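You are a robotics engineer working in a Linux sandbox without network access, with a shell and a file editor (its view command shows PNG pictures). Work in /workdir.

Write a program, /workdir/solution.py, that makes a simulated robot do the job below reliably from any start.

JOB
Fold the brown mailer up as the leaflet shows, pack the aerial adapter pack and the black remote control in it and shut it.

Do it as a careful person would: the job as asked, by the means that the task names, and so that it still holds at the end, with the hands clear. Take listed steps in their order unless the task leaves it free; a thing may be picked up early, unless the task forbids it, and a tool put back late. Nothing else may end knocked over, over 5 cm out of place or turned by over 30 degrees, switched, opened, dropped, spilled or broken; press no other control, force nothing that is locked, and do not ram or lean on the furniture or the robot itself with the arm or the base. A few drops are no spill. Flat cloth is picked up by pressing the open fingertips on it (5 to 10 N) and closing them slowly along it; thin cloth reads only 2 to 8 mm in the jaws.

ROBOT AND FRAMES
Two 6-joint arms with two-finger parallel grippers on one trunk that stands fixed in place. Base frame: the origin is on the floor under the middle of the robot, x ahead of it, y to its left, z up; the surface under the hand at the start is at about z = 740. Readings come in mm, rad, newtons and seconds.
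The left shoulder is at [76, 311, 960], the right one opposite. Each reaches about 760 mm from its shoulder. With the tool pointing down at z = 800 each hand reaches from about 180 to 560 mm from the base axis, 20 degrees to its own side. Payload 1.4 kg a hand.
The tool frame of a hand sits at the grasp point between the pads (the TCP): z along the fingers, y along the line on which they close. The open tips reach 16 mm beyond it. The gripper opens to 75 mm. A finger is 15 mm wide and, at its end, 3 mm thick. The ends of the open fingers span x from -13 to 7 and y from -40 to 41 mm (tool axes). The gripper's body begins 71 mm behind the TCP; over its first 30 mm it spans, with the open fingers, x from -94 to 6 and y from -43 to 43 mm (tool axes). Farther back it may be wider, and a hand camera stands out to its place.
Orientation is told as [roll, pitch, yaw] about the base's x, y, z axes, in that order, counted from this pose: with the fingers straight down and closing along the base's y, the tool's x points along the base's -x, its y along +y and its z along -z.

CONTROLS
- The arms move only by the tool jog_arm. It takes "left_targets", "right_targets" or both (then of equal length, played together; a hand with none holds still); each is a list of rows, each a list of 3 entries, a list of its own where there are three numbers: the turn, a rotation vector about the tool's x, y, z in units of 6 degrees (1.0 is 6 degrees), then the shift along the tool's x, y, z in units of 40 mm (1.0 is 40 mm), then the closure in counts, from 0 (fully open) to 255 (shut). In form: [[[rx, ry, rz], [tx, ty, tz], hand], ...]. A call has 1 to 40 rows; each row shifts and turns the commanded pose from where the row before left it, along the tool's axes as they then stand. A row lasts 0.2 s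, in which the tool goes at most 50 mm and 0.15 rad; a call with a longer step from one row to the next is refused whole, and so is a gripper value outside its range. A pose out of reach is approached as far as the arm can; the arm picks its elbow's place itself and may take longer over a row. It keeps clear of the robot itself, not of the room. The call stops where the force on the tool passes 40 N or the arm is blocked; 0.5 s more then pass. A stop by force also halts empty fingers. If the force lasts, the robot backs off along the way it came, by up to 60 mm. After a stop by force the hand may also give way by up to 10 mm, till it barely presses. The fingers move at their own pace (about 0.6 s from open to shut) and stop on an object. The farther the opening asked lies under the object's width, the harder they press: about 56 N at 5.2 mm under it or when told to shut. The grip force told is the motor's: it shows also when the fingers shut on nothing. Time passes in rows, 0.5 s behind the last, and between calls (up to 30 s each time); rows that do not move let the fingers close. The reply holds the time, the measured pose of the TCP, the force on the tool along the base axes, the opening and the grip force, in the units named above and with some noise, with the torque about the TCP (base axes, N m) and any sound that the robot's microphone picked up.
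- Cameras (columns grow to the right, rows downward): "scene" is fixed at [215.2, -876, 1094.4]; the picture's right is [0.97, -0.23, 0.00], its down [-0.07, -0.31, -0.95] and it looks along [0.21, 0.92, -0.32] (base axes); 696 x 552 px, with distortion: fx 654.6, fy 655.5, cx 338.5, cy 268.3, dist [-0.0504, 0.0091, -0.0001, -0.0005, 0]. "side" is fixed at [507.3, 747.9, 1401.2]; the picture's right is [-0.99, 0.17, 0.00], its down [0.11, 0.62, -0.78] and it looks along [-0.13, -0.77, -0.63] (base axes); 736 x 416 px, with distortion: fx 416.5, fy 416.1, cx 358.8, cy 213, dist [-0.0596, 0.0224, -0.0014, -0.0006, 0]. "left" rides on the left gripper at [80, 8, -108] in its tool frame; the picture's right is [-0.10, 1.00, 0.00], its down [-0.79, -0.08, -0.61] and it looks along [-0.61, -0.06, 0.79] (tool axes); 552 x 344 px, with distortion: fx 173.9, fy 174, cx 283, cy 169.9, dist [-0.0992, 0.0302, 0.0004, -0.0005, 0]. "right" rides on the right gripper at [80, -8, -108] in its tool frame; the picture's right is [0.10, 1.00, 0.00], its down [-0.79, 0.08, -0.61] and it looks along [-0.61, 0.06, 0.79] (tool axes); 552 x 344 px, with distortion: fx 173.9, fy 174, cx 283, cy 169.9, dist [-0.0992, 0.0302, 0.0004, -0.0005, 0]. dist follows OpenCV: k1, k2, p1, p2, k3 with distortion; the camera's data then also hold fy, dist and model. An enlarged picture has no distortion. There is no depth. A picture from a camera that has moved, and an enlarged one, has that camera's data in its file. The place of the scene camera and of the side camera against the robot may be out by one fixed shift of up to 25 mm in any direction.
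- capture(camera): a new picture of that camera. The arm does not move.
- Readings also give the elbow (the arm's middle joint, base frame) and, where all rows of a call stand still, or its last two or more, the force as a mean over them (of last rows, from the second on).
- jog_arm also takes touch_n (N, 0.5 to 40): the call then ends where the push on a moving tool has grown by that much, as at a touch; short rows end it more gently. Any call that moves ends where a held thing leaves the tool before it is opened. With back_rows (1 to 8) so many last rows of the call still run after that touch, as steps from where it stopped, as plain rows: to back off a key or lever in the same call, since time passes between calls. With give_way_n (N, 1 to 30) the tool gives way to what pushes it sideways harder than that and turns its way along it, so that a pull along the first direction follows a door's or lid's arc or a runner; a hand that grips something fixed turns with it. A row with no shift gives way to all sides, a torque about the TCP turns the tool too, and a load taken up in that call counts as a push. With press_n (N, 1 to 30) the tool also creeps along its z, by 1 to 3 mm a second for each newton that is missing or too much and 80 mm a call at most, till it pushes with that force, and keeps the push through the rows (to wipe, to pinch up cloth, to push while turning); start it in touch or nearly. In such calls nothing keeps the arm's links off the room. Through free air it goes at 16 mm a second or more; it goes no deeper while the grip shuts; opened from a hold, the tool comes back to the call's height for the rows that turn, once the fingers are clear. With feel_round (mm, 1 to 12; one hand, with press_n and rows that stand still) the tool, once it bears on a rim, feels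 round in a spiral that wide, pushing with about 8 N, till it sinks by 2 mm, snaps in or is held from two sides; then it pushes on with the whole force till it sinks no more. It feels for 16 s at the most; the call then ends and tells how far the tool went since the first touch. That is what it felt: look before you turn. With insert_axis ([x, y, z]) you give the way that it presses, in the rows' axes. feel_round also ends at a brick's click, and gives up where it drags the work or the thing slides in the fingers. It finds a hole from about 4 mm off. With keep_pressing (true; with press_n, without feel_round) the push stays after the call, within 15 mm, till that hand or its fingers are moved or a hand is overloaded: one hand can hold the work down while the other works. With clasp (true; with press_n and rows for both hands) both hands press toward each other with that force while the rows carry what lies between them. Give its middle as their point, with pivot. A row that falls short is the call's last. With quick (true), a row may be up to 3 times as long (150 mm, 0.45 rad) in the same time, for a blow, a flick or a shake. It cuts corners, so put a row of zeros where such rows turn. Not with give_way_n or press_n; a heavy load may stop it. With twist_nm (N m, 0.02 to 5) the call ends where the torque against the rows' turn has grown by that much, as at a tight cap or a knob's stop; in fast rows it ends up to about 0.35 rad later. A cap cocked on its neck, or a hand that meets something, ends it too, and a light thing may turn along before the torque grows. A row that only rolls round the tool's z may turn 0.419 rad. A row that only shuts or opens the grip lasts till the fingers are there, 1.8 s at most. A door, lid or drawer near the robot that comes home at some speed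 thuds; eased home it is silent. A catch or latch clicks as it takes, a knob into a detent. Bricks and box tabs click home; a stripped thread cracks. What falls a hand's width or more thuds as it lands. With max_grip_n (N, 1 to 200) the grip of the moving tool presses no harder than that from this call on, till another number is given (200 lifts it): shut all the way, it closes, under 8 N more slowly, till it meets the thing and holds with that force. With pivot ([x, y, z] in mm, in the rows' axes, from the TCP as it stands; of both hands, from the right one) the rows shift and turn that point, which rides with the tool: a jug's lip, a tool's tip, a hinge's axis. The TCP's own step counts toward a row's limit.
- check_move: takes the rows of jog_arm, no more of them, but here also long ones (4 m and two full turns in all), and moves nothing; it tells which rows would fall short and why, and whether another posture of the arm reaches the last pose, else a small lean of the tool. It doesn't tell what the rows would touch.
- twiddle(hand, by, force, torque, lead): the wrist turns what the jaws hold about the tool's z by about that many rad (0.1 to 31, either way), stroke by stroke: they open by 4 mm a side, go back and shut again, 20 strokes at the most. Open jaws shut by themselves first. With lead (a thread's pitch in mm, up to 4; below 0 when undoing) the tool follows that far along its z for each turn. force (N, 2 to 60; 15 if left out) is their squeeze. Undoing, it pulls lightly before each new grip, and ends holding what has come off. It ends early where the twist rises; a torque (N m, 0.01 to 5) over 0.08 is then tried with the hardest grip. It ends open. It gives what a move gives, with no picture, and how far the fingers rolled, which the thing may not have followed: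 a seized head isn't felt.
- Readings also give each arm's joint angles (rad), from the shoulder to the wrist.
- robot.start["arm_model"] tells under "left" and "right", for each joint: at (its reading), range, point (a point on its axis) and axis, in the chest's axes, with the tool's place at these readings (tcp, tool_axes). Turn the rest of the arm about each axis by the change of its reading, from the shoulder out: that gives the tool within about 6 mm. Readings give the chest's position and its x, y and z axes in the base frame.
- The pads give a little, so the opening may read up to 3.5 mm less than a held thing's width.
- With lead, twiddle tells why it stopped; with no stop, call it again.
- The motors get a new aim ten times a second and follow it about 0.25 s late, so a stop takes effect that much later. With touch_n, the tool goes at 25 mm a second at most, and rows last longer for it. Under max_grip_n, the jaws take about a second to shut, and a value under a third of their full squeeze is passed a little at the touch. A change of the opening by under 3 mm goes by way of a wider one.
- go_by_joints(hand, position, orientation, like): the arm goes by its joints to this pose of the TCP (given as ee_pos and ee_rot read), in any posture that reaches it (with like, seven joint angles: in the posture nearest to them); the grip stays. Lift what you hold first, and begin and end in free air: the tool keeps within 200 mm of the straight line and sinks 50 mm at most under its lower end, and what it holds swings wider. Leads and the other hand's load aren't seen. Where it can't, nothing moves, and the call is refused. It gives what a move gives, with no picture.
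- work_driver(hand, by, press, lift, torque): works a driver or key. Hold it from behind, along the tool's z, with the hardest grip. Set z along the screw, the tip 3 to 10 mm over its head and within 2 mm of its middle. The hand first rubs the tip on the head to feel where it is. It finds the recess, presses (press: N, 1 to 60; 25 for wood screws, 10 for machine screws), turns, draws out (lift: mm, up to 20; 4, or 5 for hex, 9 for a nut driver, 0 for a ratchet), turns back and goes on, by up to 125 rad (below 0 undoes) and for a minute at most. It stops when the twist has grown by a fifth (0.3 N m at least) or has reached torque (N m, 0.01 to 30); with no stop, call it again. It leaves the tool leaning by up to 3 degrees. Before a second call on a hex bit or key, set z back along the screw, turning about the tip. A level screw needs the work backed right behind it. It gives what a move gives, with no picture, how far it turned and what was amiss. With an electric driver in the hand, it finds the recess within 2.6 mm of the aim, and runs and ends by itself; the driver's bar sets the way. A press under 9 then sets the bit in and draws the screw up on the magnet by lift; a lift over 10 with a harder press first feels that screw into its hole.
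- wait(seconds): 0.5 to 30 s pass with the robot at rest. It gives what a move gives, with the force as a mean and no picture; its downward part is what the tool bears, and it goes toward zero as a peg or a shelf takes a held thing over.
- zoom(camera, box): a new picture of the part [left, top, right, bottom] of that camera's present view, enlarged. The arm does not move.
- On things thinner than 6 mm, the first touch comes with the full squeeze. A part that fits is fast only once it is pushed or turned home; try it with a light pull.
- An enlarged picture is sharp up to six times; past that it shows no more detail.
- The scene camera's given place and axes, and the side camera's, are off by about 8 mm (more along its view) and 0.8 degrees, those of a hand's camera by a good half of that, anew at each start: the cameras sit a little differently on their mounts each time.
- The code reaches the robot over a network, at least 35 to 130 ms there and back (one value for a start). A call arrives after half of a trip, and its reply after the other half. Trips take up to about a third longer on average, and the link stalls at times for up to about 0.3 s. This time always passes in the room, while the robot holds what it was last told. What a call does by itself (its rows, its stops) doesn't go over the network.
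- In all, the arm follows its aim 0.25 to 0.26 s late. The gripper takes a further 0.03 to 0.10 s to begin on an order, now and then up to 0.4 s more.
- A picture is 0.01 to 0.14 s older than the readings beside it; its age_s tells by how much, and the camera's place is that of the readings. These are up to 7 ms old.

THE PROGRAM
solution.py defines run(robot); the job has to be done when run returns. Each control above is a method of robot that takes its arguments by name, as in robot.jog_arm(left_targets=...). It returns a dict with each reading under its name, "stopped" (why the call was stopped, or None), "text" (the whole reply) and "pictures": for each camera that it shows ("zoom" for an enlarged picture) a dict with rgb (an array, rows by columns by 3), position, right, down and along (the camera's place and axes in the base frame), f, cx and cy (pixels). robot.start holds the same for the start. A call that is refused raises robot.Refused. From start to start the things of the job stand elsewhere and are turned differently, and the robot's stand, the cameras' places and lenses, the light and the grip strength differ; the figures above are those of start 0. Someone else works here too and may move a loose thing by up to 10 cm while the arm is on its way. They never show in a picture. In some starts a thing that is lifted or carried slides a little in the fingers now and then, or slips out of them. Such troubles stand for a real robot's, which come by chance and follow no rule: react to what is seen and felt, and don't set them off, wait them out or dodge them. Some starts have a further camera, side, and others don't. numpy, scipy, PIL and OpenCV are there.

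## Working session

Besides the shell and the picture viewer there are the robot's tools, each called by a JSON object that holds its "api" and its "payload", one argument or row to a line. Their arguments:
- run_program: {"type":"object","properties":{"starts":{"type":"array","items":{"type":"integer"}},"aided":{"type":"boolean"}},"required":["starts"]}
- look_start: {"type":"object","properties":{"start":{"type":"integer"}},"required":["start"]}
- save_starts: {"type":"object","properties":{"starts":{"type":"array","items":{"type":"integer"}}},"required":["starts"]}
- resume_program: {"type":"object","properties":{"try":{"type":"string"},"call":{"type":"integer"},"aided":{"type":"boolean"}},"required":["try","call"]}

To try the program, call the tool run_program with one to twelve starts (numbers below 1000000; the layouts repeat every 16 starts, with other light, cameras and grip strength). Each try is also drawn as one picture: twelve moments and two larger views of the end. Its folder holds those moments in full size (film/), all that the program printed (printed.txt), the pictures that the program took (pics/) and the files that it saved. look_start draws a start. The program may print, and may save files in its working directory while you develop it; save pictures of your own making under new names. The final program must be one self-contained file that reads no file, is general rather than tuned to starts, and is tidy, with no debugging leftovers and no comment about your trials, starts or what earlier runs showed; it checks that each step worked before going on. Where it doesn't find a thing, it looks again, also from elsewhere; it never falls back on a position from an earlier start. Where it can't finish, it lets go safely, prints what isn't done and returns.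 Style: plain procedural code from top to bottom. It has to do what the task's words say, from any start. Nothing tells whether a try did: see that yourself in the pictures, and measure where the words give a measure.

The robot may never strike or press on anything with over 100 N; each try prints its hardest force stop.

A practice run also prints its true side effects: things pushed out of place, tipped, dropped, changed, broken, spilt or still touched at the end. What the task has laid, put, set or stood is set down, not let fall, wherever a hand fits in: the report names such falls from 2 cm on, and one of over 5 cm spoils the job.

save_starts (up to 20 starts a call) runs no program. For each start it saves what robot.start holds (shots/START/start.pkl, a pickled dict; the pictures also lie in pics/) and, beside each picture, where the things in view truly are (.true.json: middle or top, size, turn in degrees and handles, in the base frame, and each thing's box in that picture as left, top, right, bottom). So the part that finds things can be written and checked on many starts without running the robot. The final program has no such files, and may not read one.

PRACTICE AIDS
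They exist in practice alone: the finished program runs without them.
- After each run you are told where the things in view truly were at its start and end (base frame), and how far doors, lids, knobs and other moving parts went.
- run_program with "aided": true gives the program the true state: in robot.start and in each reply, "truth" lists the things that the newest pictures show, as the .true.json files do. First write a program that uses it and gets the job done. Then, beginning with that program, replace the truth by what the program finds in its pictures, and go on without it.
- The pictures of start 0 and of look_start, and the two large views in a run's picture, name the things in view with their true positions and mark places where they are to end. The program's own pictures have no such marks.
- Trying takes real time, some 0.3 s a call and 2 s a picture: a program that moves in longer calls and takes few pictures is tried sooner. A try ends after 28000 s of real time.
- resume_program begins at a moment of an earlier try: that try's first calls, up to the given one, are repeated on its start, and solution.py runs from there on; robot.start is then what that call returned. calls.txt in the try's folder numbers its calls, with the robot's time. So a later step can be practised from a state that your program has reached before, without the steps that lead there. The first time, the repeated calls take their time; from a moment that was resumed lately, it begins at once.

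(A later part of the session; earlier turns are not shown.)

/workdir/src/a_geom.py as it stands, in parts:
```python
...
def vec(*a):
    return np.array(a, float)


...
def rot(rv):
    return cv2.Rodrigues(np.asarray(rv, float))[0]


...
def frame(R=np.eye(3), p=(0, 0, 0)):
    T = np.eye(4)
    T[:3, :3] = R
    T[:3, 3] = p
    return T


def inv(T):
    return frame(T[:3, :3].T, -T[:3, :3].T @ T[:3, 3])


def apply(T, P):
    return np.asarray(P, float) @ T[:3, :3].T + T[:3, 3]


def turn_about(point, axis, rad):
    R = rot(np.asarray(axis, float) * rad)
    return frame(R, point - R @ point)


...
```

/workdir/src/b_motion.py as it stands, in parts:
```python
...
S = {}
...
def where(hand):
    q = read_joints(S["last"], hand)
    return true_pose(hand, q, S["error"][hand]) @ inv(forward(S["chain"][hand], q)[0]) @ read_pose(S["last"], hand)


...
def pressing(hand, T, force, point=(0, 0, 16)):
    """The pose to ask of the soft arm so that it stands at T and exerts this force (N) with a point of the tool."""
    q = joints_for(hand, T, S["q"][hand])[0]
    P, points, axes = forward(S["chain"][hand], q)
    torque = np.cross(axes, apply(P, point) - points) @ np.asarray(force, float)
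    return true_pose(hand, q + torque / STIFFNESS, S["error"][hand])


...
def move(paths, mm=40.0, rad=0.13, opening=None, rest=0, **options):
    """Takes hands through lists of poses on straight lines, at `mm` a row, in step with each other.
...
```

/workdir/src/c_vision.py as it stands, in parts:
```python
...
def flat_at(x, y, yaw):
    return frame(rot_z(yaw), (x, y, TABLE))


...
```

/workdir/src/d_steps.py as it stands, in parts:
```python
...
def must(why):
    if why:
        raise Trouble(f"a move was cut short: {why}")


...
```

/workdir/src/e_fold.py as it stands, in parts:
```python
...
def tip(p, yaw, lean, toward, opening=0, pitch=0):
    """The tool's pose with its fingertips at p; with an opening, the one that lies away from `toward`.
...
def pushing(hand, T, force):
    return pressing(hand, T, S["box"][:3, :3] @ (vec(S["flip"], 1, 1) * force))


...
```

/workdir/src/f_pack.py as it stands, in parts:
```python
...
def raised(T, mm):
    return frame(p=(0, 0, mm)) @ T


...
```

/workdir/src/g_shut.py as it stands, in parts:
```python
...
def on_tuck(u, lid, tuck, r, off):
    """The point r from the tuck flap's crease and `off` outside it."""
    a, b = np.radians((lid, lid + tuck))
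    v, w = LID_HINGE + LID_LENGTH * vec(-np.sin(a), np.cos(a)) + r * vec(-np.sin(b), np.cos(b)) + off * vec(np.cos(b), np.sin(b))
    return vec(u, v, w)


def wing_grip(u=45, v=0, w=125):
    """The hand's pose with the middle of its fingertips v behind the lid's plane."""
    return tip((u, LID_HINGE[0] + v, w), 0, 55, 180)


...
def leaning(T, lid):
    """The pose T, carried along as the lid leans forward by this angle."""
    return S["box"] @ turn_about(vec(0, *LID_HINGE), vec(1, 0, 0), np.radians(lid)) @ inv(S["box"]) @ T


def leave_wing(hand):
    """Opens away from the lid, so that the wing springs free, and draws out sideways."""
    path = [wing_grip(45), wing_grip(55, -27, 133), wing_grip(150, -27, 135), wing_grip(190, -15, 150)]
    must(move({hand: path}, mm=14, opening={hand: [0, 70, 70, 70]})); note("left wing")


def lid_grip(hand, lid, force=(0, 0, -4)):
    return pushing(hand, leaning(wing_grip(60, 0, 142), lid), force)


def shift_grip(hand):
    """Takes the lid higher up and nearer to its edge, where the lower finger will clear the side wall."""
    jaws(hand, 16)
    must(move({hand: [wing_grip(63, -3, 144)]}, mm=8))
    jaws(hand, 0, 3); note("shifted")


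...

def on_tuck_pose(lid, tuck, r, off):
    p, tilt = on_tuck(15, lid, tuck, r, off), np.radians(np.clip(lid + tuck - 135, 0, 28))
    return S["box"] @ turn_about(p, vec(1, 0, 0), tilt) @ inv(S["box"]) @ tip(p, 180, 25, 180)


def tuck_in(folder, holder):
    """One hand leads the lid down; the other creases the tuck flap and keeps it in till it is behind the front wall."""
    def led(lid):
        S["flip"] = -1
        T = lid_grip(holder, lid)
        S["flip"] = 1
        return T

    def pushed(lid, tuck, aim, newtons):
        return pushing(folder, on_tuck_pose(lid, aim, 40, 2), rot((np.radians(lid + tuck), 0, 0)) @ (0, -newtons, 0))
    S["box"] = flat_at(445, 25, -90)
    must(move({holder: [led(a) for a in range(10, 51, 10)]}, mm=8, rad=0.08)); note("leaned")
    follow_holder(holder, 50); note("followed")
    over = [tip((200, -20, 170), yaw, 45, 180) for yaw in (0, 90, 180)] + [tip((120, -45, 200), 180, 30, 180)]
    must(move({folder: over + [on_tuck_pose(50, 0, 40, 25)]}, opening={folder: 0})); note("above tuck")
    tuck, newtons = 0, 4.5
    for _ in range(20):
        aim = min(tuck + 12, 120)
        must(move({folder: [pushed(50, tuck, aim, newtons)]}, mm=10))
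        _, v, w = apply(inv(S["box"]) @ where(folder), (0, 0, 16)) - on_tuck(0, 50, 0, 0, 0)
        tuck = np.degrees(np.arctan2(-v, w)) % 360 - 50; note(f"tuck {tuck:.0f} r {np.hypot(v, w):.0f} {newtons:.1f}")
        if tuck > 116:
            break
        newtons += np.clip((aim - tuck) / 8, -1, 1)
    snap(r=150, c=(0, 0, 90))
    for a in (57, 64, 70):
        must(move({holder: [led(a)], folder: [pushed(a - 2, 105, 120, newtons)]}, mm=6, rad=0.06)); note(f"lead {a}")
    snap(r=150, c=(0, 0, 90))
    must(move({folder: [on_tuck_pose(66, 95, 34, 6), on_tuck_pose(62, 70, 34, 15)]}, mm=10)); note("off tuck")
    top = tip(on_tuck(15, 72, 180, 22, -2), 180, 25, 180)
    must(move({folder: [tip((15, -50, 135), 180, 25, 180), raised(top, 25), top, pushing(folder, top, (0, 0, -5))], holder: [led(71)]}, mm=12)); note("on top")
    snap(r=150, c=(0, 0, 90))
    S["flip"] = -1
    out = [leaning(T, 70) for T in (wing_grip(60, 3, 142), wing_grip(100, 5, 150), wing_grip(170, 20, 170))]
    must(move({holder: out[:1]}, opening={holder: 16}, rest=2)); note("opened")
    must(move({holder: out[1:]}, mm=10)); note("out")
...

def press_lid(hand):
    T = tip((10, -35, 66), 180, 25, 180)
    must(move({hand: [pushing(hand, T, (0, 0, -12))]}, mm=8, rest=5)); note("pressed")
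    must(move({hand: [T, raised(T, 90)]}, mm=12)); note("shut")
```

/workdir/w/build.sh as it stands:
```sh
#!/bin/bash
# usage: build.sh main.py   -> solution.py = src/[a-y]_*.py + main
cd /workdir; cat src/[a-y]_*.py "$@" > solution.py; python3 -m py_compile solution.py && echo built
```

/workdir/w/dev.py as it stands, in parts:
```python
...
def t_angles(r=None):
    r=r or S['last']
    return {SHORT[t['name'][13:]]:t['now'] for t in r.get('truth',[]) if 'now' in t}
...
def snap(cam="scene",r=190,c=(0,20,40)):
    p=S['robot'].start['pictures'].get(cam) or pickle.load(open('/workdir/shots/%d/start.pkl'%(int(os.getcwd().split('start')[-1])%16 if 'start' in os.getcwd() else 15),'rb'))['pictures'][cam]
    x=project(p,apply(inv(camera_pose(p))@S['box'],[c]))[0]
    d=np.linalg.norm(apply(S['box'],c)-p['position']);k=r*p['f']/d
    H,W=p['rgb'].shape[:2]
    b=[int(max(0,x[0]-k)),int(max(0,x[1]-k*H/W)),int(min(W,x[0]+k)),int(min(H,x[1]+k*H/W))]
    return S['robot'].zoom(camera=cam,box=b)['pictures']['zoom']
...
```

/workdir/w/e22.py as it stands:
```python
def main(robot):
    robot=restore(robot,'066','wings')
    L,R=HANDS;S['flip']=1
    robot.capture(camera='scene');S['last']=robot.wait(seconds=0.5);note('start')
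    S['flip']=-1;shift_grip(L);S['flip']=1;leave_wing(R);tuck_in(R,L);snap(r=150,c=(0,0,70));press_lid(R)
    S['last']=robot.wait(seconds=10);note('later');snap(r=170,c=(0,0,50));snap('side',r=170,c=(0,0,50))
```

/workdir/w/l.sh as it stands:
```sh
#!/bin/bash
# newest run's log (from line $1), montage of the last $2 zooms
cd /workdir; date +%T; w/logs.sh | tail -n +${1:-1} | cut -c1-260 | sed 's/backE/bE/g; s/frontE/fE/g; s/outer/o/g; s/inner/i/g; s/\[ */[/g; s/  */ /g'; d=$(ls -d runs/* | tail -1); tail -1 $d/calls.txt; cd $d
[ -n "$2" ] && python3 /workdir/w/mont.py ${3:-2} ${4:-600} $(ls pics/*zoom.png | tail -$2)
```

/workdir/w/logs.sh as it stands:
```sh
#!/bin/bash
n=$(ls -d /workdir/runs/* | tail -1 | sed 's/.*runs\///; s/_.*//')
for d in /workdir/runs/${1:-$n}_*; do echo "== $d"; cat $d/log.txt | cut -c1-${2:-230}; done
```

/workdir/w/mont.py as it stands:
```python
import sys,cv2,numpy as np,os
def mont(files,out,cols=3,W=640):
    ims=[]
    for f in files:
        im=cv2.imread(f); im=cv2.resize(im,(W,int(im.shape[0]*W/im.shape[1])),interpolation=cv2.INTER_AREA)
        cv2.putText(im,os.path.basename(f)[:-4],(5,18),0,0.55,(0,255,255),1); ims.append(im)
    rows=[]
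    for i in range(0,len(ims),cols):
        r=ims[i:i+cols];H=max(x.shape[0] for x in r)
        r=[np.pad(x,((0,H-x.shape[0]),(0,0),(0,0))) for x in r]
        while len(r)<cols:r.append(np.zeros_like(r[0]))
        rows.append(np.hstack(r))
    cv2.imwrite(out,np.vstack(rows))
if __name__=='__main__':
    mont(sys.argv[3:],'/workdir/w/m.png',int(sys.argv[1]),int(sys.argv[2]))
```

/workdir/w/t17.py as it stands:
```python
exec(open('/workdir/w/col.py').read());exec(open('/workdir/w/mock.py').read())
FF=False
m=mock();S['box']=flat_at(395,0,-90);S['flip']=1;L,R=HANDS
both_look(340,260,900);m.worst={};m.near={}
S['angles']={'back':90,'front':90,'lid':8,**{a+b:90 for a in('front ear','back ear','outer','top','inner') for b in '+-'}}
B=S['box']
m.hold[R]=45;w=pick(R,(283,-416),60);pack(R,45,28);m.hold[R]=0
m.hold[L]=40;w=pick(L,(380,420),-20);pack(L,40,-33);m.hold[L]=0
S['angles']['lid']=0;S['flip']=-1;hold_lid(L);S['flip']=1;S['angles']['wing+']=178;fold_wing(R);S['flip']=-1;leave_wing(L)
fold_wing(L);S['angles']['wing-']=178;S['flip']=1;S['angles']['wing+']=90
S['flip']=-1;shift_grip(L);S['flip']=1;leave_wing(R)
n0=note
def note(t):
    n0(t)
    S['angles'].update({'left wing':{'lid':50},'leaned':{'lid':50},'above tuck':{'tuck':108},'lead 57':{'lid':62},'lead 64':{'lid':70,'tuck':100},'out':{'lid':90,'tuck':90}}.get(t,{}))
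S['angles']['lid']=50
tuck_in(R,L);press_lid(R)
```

{"api": "resume_program", "payload": {
  "try": "066_start15",
  "call": 229,
  "aided": true
}}

```text
start 15: the program ran to its end; ended at 573 s after 34 calls; force stops 0; side effects: none; picture: runs/073_start15/film.png
truly, at the start (base frame, mm): brown mailer middle [297.0, -20.0, 741.0], turned -88.0 degrees; aerial adapter pack middle [283.0, -416.0, 750.0], turned 65.0 degrees; brown mailer inside top [301.0, -20.0, 743.0], turned -88.0 degrees; black remote control middle [354.0, 287.0, 749.0], turned -84.0 degrees; brown mailer right inner wall middle [306.0, -214.0, 741.0], turned to 0.0 degrees (shut 90.0, open 0.0); brown mailer right wall top middle [304.0, -179.0, 741.0], turned to 0.0 degrees (shut 90.0, open 0.0); brown mailer right outer wall middle [303.0, -145.0, 741.0], turned to -0.0 degrees (shut 90.0, open 0.0); brown mailer left outer wall middle [292.0, 105.0, 741.0], turned to -0.0 degrees (shut 90.0, open 0.0); brown mailer left wall top middle [290.0, 140.0, 741.0], turned to 0.0 degrees (shut 90.0, open 0.0); brown mailer right back ear middle [389.0, -131.0, 741.0], turned to 0.0 degrees (shut 90.0, open 0.0); brown mailer left back ear middle [379.0, 99.0, 741.0], turned to 0.0 degrees (shut 90.0, open 0.0); brown mailer left inner wall middle [289.0, 174.0, 741.0], turned to 0.0 degrees (shut 90.0, open 0.0); brown mailer right front ear middle [216.0, -138.0, 741.0], turned to -0.0 degrees (shut 90.0, open 0.0); brown mailer left front ear middle [206.0, 91.0, 741.0], turned to -0.0 degrees (shut 90.0, open 0.0); brown mailer back wall middle [385.0, -16.0, 741.0], turned to -0.0 degrees (shut 90.0, open 0.0); brown mailer left lid wing middle [467.0, 93.0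, 741.0], turned to 0.0 degrees (shut 90.0, open 0.0)
truly, at the end (base frame, mm): brown mailer middle [438.0, 42.0, 741.0], turned -78.0 degrees; aerial adapter pack middle [441.0, 5.0, 753.0], turned 15.0 degrees; brown mailer inside top [442.0, 43.0, 743.0], turned -78.0 degrees; black remote control middle [425.0, 67.0, 752.0], turned -79.0 degrees; brown mailer tuck flap middle [389.0, 32.0, 886.0], turned to -6.6 degrees (shut 90.0, open 0.0); brown mailer lid middle [454.0, 45.0, 836.0], turned to 59.2 degrees (shut 90.0, open 0.0); brown mailer left wall top middle [420.0, 130.0, 805.0], turned to 80.4 degrees (shut 90.0, open 0.0); brown mailer left lid wing middle [425.0, 118.0, 817.0], turned to 103.2 degrees (shut 90.0, open 0.0); brown mailer right lid wing middle [457.0, -33.0, 817.0], turned to 103.2 degrees (shut 90.0, open 0.0); brown mailer left outer wall middle [419.0, 133.0, 773.0], turned to 89.6 degrees (shut 90.0, open 0.0); brown mailer left inner wall middle [420.0, 126.0, 775.0], turned to 98.9 degrees (shut 90.0, open 0.0); brown mailer right wall top middle [457.0, -46.0, 805.0], turned to 88.2 degrees (shut 90.0, open 0.0); brown mailer left back ear middle [453.0, 137.0, 773.0], turned to 89.5 degrees (shut 90.0, open 0.0); brown mailer front wall middle [380.0, 30.0, 773.0], turned to 83.6 degrees (shut 90.0, open 0.0); brown mailer right front ear middle [423.0, -53.0, 774.0], turned to 89.5 degrees (shut 90.0, open 0.0); brown mailer right inner wall middle [456.0, -43.0, 774.0], turned to 91.2 degrees (shut 90.0, open 0.0)
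truly, parts that move: brown mailer right inner wall turns from 90 (shut) to 0 (open) degrees: 0 at the start, 0 to 91.2 on the way, 91.2 at the end; brown mailer right wall top turns from 90 (shut) to 0 (open) degrees: 0 at the start, 0 to 88.2 on the way, 88.2 at the end; brown mailer right outer wall turns from 90 (shut) to 0 (open) degrees: -0 at the start, -0 to 89.5 on the way, 89.5 at the end; brown mailer left outer wall turns from 90 (shut) to 0 (open) degrees: -0 at the start, -0 to 89.6 on the way, 89.6 at the end; brown mailer left wall top turns from 90 (shut) to 0 (open) degrees: 0 at the start, 0 to 80.4 on the way, 80.4 at the end; brown mailer right back ear turns from 90 (shut) to 0 (open) degrees: 0 at the start, 0 to 89.5 on the way, 89.5 at the end; brown mailer left back ear turns from 90 (shut) to 0 (open) degrees: 0 at the start, 0 to 89.5 on the way, 89.5 at the end; brown mailer left inner wall turns from 90 (shut) to 0 (open) degrees: 0 at the start, 0 to 99.7 on the way, 98.9 at the end
```

```bash
cd /workdir && w/l.sh 3 6 3 450
```

```text
03:03:36
shifted t=516 L[-61 52 139]F[1 1 0]w5g56 R[39 51 125]F[-1 0 1]w7g56 off-7,-9,0,z3,t2 
left wing t=520 R[189 41 152]F[-1 -1 0]w70g0 off-5,-8,2,z3,t2 front=90 o-=90 wing+=104
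leaned t=524 L[-59 -10 109]F[1 0 5]w5g56 off-0,-20,2,z3,t2 lid=53
followed t=524 off-0,-11,2,z3,t2 
above tuck t=531 R[16 -44 182]F[3 -4 -2]w0g42 off-1,-10,2,z2,t1 
tuck 19 r 45 4.5 t=533 L[-59 -3 104]F[0 -2 3]w5g56 R[20 -70 151]F[1 2 4]w0g43 off-2,-11,1,z0,t0 lid=58 tuck=14
tuck 29 r 46 3.6 t=534 R[20 -72 144]F[1 1 5]w0g43 off-2,-11,1,z0,t0 tuck=23
tuck 37 r 46 3.9 t=535 R[19 -73 137]F[0 0 6]w0g42 off-2,-11,1,z1,t0 tuck=32
tuck 45 r 46 4.4 t=536 R[20 -73 131]F[0 -1 6]w0g42 off-2,-11,1,z1,t0 tuck=41
tuck 56 r 45 4.8 t=537 R[21 -71 122]F[0 1 6]w0g42 off-2,-11,1,z1,t0 tuck=55
tuck 67 r 44 5.0 t=538 R[21 -67 115]F[1 -1 4]w0g42 off-2,-11,1,z1,t0 tuck=67
tuck 82 r 45 5.1 t=539 L[-61 2 104]F[0 -1 1]w5g57 R[21 -61 105]F[0 -2 2]w0g42 off-5,-3,2,z0,t0 tuck=78
tuck 97 r 48 4.7 t=540 L[-62 5 104]F[-1 -1 2]w5g56 R[22 -53 95]F[-1 0 3]w0g42 off-6,1,3,z0,t0 tuck=89
tuck 111 r 45 4.3 t=541 L[-62 8 105]F[0 0 3]w5g56 R[22 -42 92]F[1 -4 1]w0g42 off-6,4,4,z0,t0 tuck=98
tuck 120 r 44 4.1 t=542 R[21 -35 91]F[0 -2 1]w0g43 off-7,7,5,z0,t0 tuck=104
lead 57 t=543 L[-67 4 99]F[0 1 4]w5g56 R[19 -36 88]F[0 -3 0]w0g42 off-13,12,8,z1,t1 lid=62 tuck=96
lead 64 t=544 L[-67 2 98]F[0 3 4]w5g56 R[19 -34 82]F[1 -4 3]w0g42 off-15,14,10,z2,t1 lid=64
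lead 70 t=545 L[-71 3 99]F[-2 1 10]w6g56 R[18 -29 82]F[3 -6 6]w0g42 off-19,19,13,z3,t3 lid=68 tuck=93
off tuck t=548 L[-67 -8 87]F[-1 1 4]w5g56 R[16 -77 104]F[2 -3 -1]w0g42 off-16,8,12,z0,t0 back=86 front=84 lid=74 tuck=54
on top t=551 L[-66 -10 82]F[-1 1 1]w6g56 R[16 -27 97]F[1 -1 6]w0g42 off-15,7,11,z0,t0 lid=79
opened t=552 L[-64 -13 85]F[-1 0 -3]w16g0 R[17 -29 93]F[0 0 5]w0g43 off-15,5,12,z0,t0 fE+=90 lid=80
out t=556 L[-170 -36 118]F[1 0 -1]w16g0 R[18 -30 90]F[0 0 2]w0g42 off-17,3,12,z0,t0 lid=83 wing-=103
pressed t=559 R[19 -36 56]F[-1 0 12]w0g43 off-17,3,13,z0,t0 lid=99 tuck=-52
shut t=562 R[13 -34 152]F[-1 0 -2]w0g43 off-17,2,12,z0,t0 lid=59 tuck=-7
later t=573 off-17,2,12,z0,t0 
MARK end call 232
263 573.1 s zoom
```

View /workdir/w/m.png

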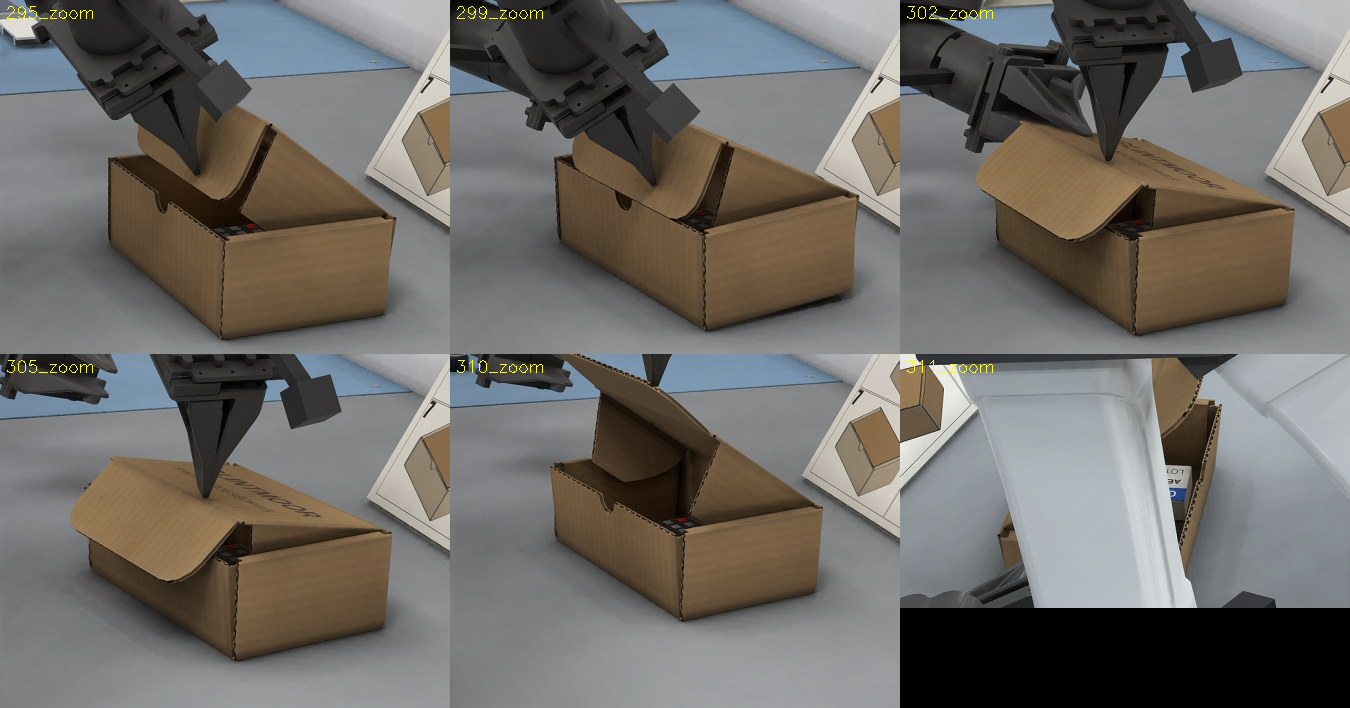

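```bash
cd /workdir && python3 - <<'E'
s=open('src/g_shut.py').read()
a=s.index('def lid_grip');b=s.index('def press_lid')
s=s[:a]+'''def on_tuck_pose(lid, tuck, r, off):
    p, tilt = on_tuck(-5, lid, tuck, r, off), np.radians(np.clip(lid + tuck - 135, 0, 28))
    return S["box"] @ turn_about(p, vec(1, 0, 0), tilt) @ inv(S["box"]) @ tip(p, 180, 25, 180)


def tuck_in(folder, holder):
    """One hand leads the lid down; the other creases the tuck flap and keeps it in till it is behind the front wall."""
    def led(lid):
        return leaning(S["box"] @ grip, lid)

    def given(lid):
        return frame(p=apply(where(holder), (0, 0, 16)) - apply(led(lid), (0, 0, 16)))

    def push(was, lid, tuck, aim, newtons):
        T = given(was) @ on_tuck_pose(lid + 2, aim, 42, 2)
        force = S["box"][:3, :3] @ rot((np.radians(lid + tuck), 0, 0)) @ (0, -newtons, 0)
        braced = pressing(holder, led(lid), -0.6 * force, apply(inv(led(lid)) @ T, (0, 0, 16)))
        must(move({folder: [pressing(folder, T, force)], holder: [pressing(holder, braced, (0, 0, -3))]}, mm=8, rad=0.08))
        _, v, w = apply(inv(given(lid) @ S["box"]) @ where(folder), (0, 0, 16)) - on_tuck(0, lid + 2, 0, 0, 0)
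        tuck = np.degrees(np.arctan2(-v, w)) % 360 - lid - 2; note(f"lid {lid} tuck {tuck:.0f} r {np.hypot(v, w):.0f} {newtons:.1f}")
        return tuck
    S["flip"] = -1
    grip = inv(S["box"]) @ wing_grip(40, -2, 122)
    S["flip"], S["box"] = 1, flat_at(445, 25, -90)
    must(move({holder: [pressing(holder, led(a), (0, 0, -4)) for a in np.linspace(8, 46, 5)]}, mm=8, rad=0.08)); note("leaned")
    over = [tip((200, -20, 170), yaw, 45, 180) for yaw in (0, 90, 180)] + [tip((120, -45, 200), 180, 30, 180)]
    must(move({folder: over + [given(46) @ on_tuck_pose(46, 0, 42, 25)]}, opening={folder: 0})); note("above tuck")
    tuck, newtons = 0, 4.5
    for _ in range(16):
        aim = min(tuck + 12, 120)
        tuck = push(46, 46, tuck, aim, newtons)
        if tuck > 112:
            break
        newtons = min(newtons + np.clip((aim - tuck) / 8, -1, 1), 8)
    snap(r=150, c=(0, 0, 90))
    for was, lid in ((46, 52), (52, 58), (58, 64), (64, 68)):
        push(was, lid, 105, 120, newtons + 0.5)
    snap(r=150, c=(0, 0, 90))
    shift = given(68)
    must(move({folder: [shift @ on_tuck_pose(66, 95, 34, 6), shift @ on_tuck_pose(62, 70, 34, 15)], holder: [pressing(holder, led(70), (0, 0, -3))]}, mm=10)); note("off tuck")
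    if t_angles().get("tuck", 90) < 85: return
    top = tip(on_tuck(0, 70, 180, 22, -2), 180, 25, 180)
    must(move({folder: [tip((0, -50, 135), 180, 25, 180), raised(top, 25), top, pushing(folder, top, (0, 0, -5))]}, mm=12)); note("on top")
    snap(r=150, c=(0, 0, 90))
    S["flip"] = -1
    out = [leaning(T, 68) for T in (wing_grip(45, 3, 125), wing_grip(100, 5, 145), wing_grip(170, 20, 170))]
    must(move({holder: out[:1]}, opening={holder: 16}, rest=2)); note("opened")
    must(move({holder: out[1:]}, mm=10)); note("out")
    S["flip"] = 1
    return True


'''+s[b:]
s=s.replace("pushing(hand, T, (0, 0, -12))]}, mm=8, rest=5","pushing(hand, T, (0, 0, -6))]}, mm=8, rest=5")
open('src/g_shut.py','w').write(s)
s=open('w/e22.py').read()
s=s.replace("S['flip']=-1;shift_grip(L);S['flip']=1;leave_wing(R);tuck_in(R,L);snap(r=150,c=(0,0,70));press_lid(R)","leave_wing(R)\n    if not tuck_in(R,L): return\n    snap(r=150,c=(0,0,70));press_lid(R)")
open('w/e22.py','w').write(s)
s=open('w/t17.py').read()
s=s.replace("S['flip']=-1;shift_grip(L);S['flip']=1;leave_wing(R)","S['flip']=1;leave_wing(R)")
open('w/t17.py','w').write(s)
E
python3 w/t17.py | grep -v "   lid 46" | tail -11 | cut -c1-220; w/build.sh w/dev.py w/e22.py
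```

```text
   leaned t=110 jl6=9 l.fin/lid=-1 l.fin/wing-=-1 l.tip/lid=0 l.tip/wing-=0
   lid 52 tuck 117 r 42 8.5 t=131 gap=25 l.fin/lid=0 l.fin/tuck=9 l.fin/wing-=-1 l.tip/lid=0 l.tip/wing-=-1 r.fin/tuck=9 r.tip/tuck=0
   lid 58 tuck 117 r 42 8.5 t=132 gap=23 l.fin/lid=0 l.fin/tuck=9 l.fin/wing-=0 l.tip/lid=4 l.tip/wing-=4 r.fin/tuck=7 r.tip/tuck=-1
   lid 64 tuck 117 r 42 8.5 t=133 gap=24 l.fin/lid=1 l.fin/outer-=8 l.fin/top-=7 l.fin/tuck=9 l.fin/wing-=0 l.tip/lid=9 l.tip/wing-=9 r.fin/tuck=4 r.tip/tuck=-1
   lid 68 tuck 117 r 42 8.5 t=133 gap=27 jl4=9 l.fin/inner-=7 l.fin/lid=9 l.fin/outer-=4 l.fin/top-=6 l.fin/tuck=9 r.fin/tuck=2 r.tip/tuck=3
   off tuck t=135 gap=23 jl4=6 l.fin/inner-=5 l.fin/outer-=3 l.fin/top-=6 l.fin/tuck=8 r.fin/tuck=9 r.tip/front=8 r.tip/tuck=5
   on top t=138 gap=41 r.fin/lid=0 r.fin/tuck=1 r.tip/lid=0 r.tip/tuck=1
   opened t=139 gap=41 jl4=10 l.fin/inner-=8 l.fin/lid=1 l.fin/outer-=7 l.fin/top-=6 l.fin/tuck=9 l.fin/wing-=0 l.tip/lid=5 l.tip/wing-=3
   out t=143 jl4=10 l.fin/lid=6 l.fin/outer-=9 l.fin/wing-=7 l.tip/lid=6 l.tip/wing-=5
   pressed t=145 r.tip/lid=1
   shut t=148 r.tip/lid=1
built
```

{"api": "resume_program", "payload": {
  "try": "066_start15",
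  "call": 229,
  "aided": true
}}

```text
start 15: the program ran to its end; ended at 570 s after 32 calls; force stops 0; side effects: none; picture: runs/074_start15/film.png
truly, at the start (base frame, mm): brown mailer middle [297.0, -20.0, 741.0], turned -88.0 degrees; aerial adapter pack middle [283.0, -416.0, 750.0], turned 65.0 degrees; brown mailer inside top [301.0, -20.0, 743.0], turned -88.0 degrees; black remote control middle [354.0, 287.0, 749.0], turned -84.0 degrees; brown mailer right inner wall middle [306.0, -214.0, 741.0], turned to 0.0 degrees (shut 90.0, open 0.0); brown mailer right wall top middle [304.0, -179.0, 741.0], turned to 0.0 degrees (shut 90.0, open 0.0); brown mailer right outer wall middle [303.0, -145.0, 741.0], turned to -0.0 degrees (shut 90.0, open 0.0); brown mailer left outer wall middle [292.0, 105.0, 741.0], turned to -0.0 degrees (shut 90.0, open 0.0); brown mailer left wall top middle [290.0, 140.0, 741.0], turned to 0.0 degrees (shut 90.0, open 0.0); brown mailer right back ear middle [389.0, -131.0, 741.0], turned to 0.0 degrees (shut 90.0, open 0.0); brown mailer left back ear middle [379.0, 99.0, 741.0], turned to 0.0 degrees (shut 90.0, open 0.0); brown mailer left inner wall middle [289.0, 174.0, 741.0], turned to 0.0 degrees (shut 90.0, open 0.0); brown mailer right front ear middle [216.0, -138.0, 741.0], turned to -0.0 degrees (shut 90.0, open 0.0); brown mailer left front ear middle [206.0, 91.0, 741.0], turned to -0.0 degrees (shut 90.0, open 0.0); brown mailer back wall middle [385.0, -16.0, 741.0], turned to -0.0 degrees (shut 90.0, open 0.0); brown mailer left lid wing middle [467.0, 93.0, 741.0], turned to 0.0 degrees (shut 90.0, open 0.0)
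truly, at the end (base frame, mm): brown mailer middle [431.0, 28.0, 741.0], turned -86.0 degrees; aerial adapter pack middle [433.0, -12.0, 753.0], turned 8.0 degrees; black remote control middle [425.0, 54.0, 752.0], turned -86.0 degrees; brown mailer lid middle [436.0, 28.0, 802.0], turned to 95.6 degrees (shut 90.0, open 0.0); brown mailer left wall top middle [425.0, 118.0, 805.0], turned to 79.6 degrees (shut 90.0, open 0.0); brown mailer right wall top middle [436.0, -62.0, 805.0], turned to 88.2 degrees (shut 90.0, open 0.0); brown mailer left outer wall middle [425.0, 121.0, 773.0], turned to 89.6 degrees (shut 90.0, open 0.0); brown mailer left inner wall middle [425.0, 114.0, 775.0], turned to 99.7 degrees (shut 90.0, open 0.0); brown mailer left lid wing middle [431.0, 105.0, 780.0], turned to 103.3 degrees (shut 90.0, open 0.0); brown mailer tuck flap middle [379.0, 24.0, 772.0], turned to 83.5 degrees (shut 90.0, open 0.0); brown mailer front wall middle [374.0, 24.0, 773.0], turned to 89.4 degrees (shut 90.0, open 0.0); brown mailer right lid wing middle [441.0, -48.0, 779.0], turned to 103.2 degrees (shut 90.0, open 0.0); brown mailer right inner wall middle [436.0, -59.0, 774.0], turned to 91.2 degrees (shut 90.0, open 0.0); brown mailer right front ear middle [405.0, -64.0, 772.0], turned to 89.5 degrees (shut 90.0, open 0.0); brown mailer right outer wall middle [437.0, -66.0, 773.0], turned to 89.5 degrees (shut 90.0, open 0.0); brown mailer back wall middle [489.0, 31.0, 773.0], turned to 86.8 degrees (shut 90.0, open 0.0)
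truly, parts that move: brown mailer right inner wall turns from 90 (shut) to 0 (open) degrees: 0 at the start, 0 to 91.2 on the way, 91.2 at the end; brown mailer right wall top turns from 90 (shut) to 0 (open) degrees: 0 at the start, 0 to 88.2 on the way, 88.2 at the end; brown mailer right outer wall turns from 90 (shut) to 0 (open) degrees: -0 at the start, -0 to 89.5 on the way, 89.5 at the end; brown mailer left outer wall turns from 90 (shut) to 0 (open) degrees: -0 at the start, -0 to 89.6 on the way, 89.6 at the end; brown mailer left wall top turns from 90 (shut) to 0 (open) degrees: 0 at the start, 0 to 79.6 on the way, 79.6 at the end; brown mailer right back ear turns from 90 (shut) to 0 (open) degrees: 0 at the start, 0 to 89.5 on the way, 89.5 at the end; brown mailer left back ear turns from 90 (shut) to 0 (open) degrees: 0 at the start, 0 to 89.5 on the way, 89.5 at the end; brown mailer left inner wall turns from 90 (shut) to 0 (open) degrees: 0 at the start, 0 to 99.7 on the way, 99.7 at the end
```

```bash
cd /workdir && w/l.sh 3 6 3 450
```

```text
03:07:26
left wing t=516 L[-43 54 121]F[0 1 0]w9g56 R[188 40 151]F[-2 -2 0]w70g0 off-9,-5,1,z1,t0 front=90 o-=90 wing+=104
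leaned t=520 L[-36 4 102]F[1 -3 7]w9g56 off-1,-20,1,z2,t1 lid=50
above tuck t=527 R[-1 -45 189]F[2 -2 -2]w0g41 off-2,-18,2,z1,t0 
lid 46 tuck 9 r 43 4.5 t=530 R[2 -71 158]F[2 2 3]w0g41 off-3,-17,2,z0,t0 lid=53 tuck=20
lid 46 tuck 23 r 42 4.9 t=531 L[-36 4 99]F[-1 -5 1]w9g56 R[2 -75 148]F[-1 4 4]w0g40 off-3,-17,2,z0,t0 tuck=34
lid 46 tuck 34 r 40 4.7 t=532 R[1 -75 139]F[2 2 4]w0g41 off-3,-17,2,z0,t0 tuck=45
lid 46 tuck 44 r 38 4.8 t=533 R[1 -74 133]F[0 2 6]w0g41 off-3,-17,2,z0,t0 tuck=56
lid 46 tuck 55 r 37 5.0 t=534 R[1 -72 126]F[0 1 5]w0g41 off-3,-17,2,z0,t0 tuck=67
lid 46 tuck 72 r 41 5.1 t=535 R[2 -72 114]F[-1 1 5]w0g41 off-3,-17,2,z0,t0 tuck=82
lid 46 tuck 86 r 54 4.5 t=536 R[6 -71 97]F[1 -4 2]w0g40 off-4,-13,3,z0,t0 tuck=88
lid 46 tuck 101 r 52 4.2 t=538 R[6 -60 90]F[-1 -1 1]w0g40 off-4,-13,3,z0,t0 tuck=102
lid 46 tuck 111 r 52 3.8 t=539 L[-37 6 100]F[0 0 3]w9g56 R[6 -51 86]F[0 -2 1]w0g41 off-4,-12,4,z0,t0 tuck=110
lid 46 tuck 115 r 51 4.1 t=540 R[6 -46 86]F[-1 -2 -1]w0g41 off-4,-10,4,z1,t0 tuck=113
lid 52 tuck 117 r 50 4.6 t=541 L[-37 5 98]F[1 4 1]w9g56 R[4 -45 79]F[-1 -3 -1]w0g41 off-5,-9,5,z2,t1 lid=56
lid 58 tuck 117 r 49 4.6 t=542 L[-38 2 94]F[0 3 2]w9g56 R[4 -46 71]F[0 -3 -2]w0g40 off-5,-8,5,z3,t1 lid=62
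lid 64 tuck 119 r 49 4.6 t=543 L[-39 -1 89]F[-1 2 6]w9g56 R[4 -45 62]F[0 -2 -1]w0g40 off-5,-8,5,z4,t2 lid=68 tuck=115
lid 68 tuck 118 r 47 4.6 t=544 off-4,-6,5,z6,t4 
off tuck t=546 R[-6 -82 110]F[0 -2 -1]w0g41 off-3,-7,5,z8,t4 lid=70 tuck=99
on top t=550 R[-3 -22 110]F[0 -2 9]w0g41 off-4,-7,5,z7,t4 back=86
opened t=551 L[-42 1 92]F[1 1 0]w16g0 R[-2 -21 107]F[0 0 7]w0g41 off-9,-9,3,z0,t0 lid=66
out t=554 L[-169 -34 120]F[2 0 0]w16g0 R[1 -26 93]F[-1 0 3]w0g40 off-9,-9,3,z0,t0 lid=77 tuck=97 wing-=103
pressed t=557 R[11 -36 65]F[-1 2 8]w0g40 off-3,-14,4,z0,t0 lid=96 tuck=84
shut t=560 R[10 -36 153]F[1 -1 -1]w0g40 off-3,-14,4,z0,t0 
later t=570 off-3,-14,4,z0,t0 
MARK end call 230
261 570.5 s zoom
```

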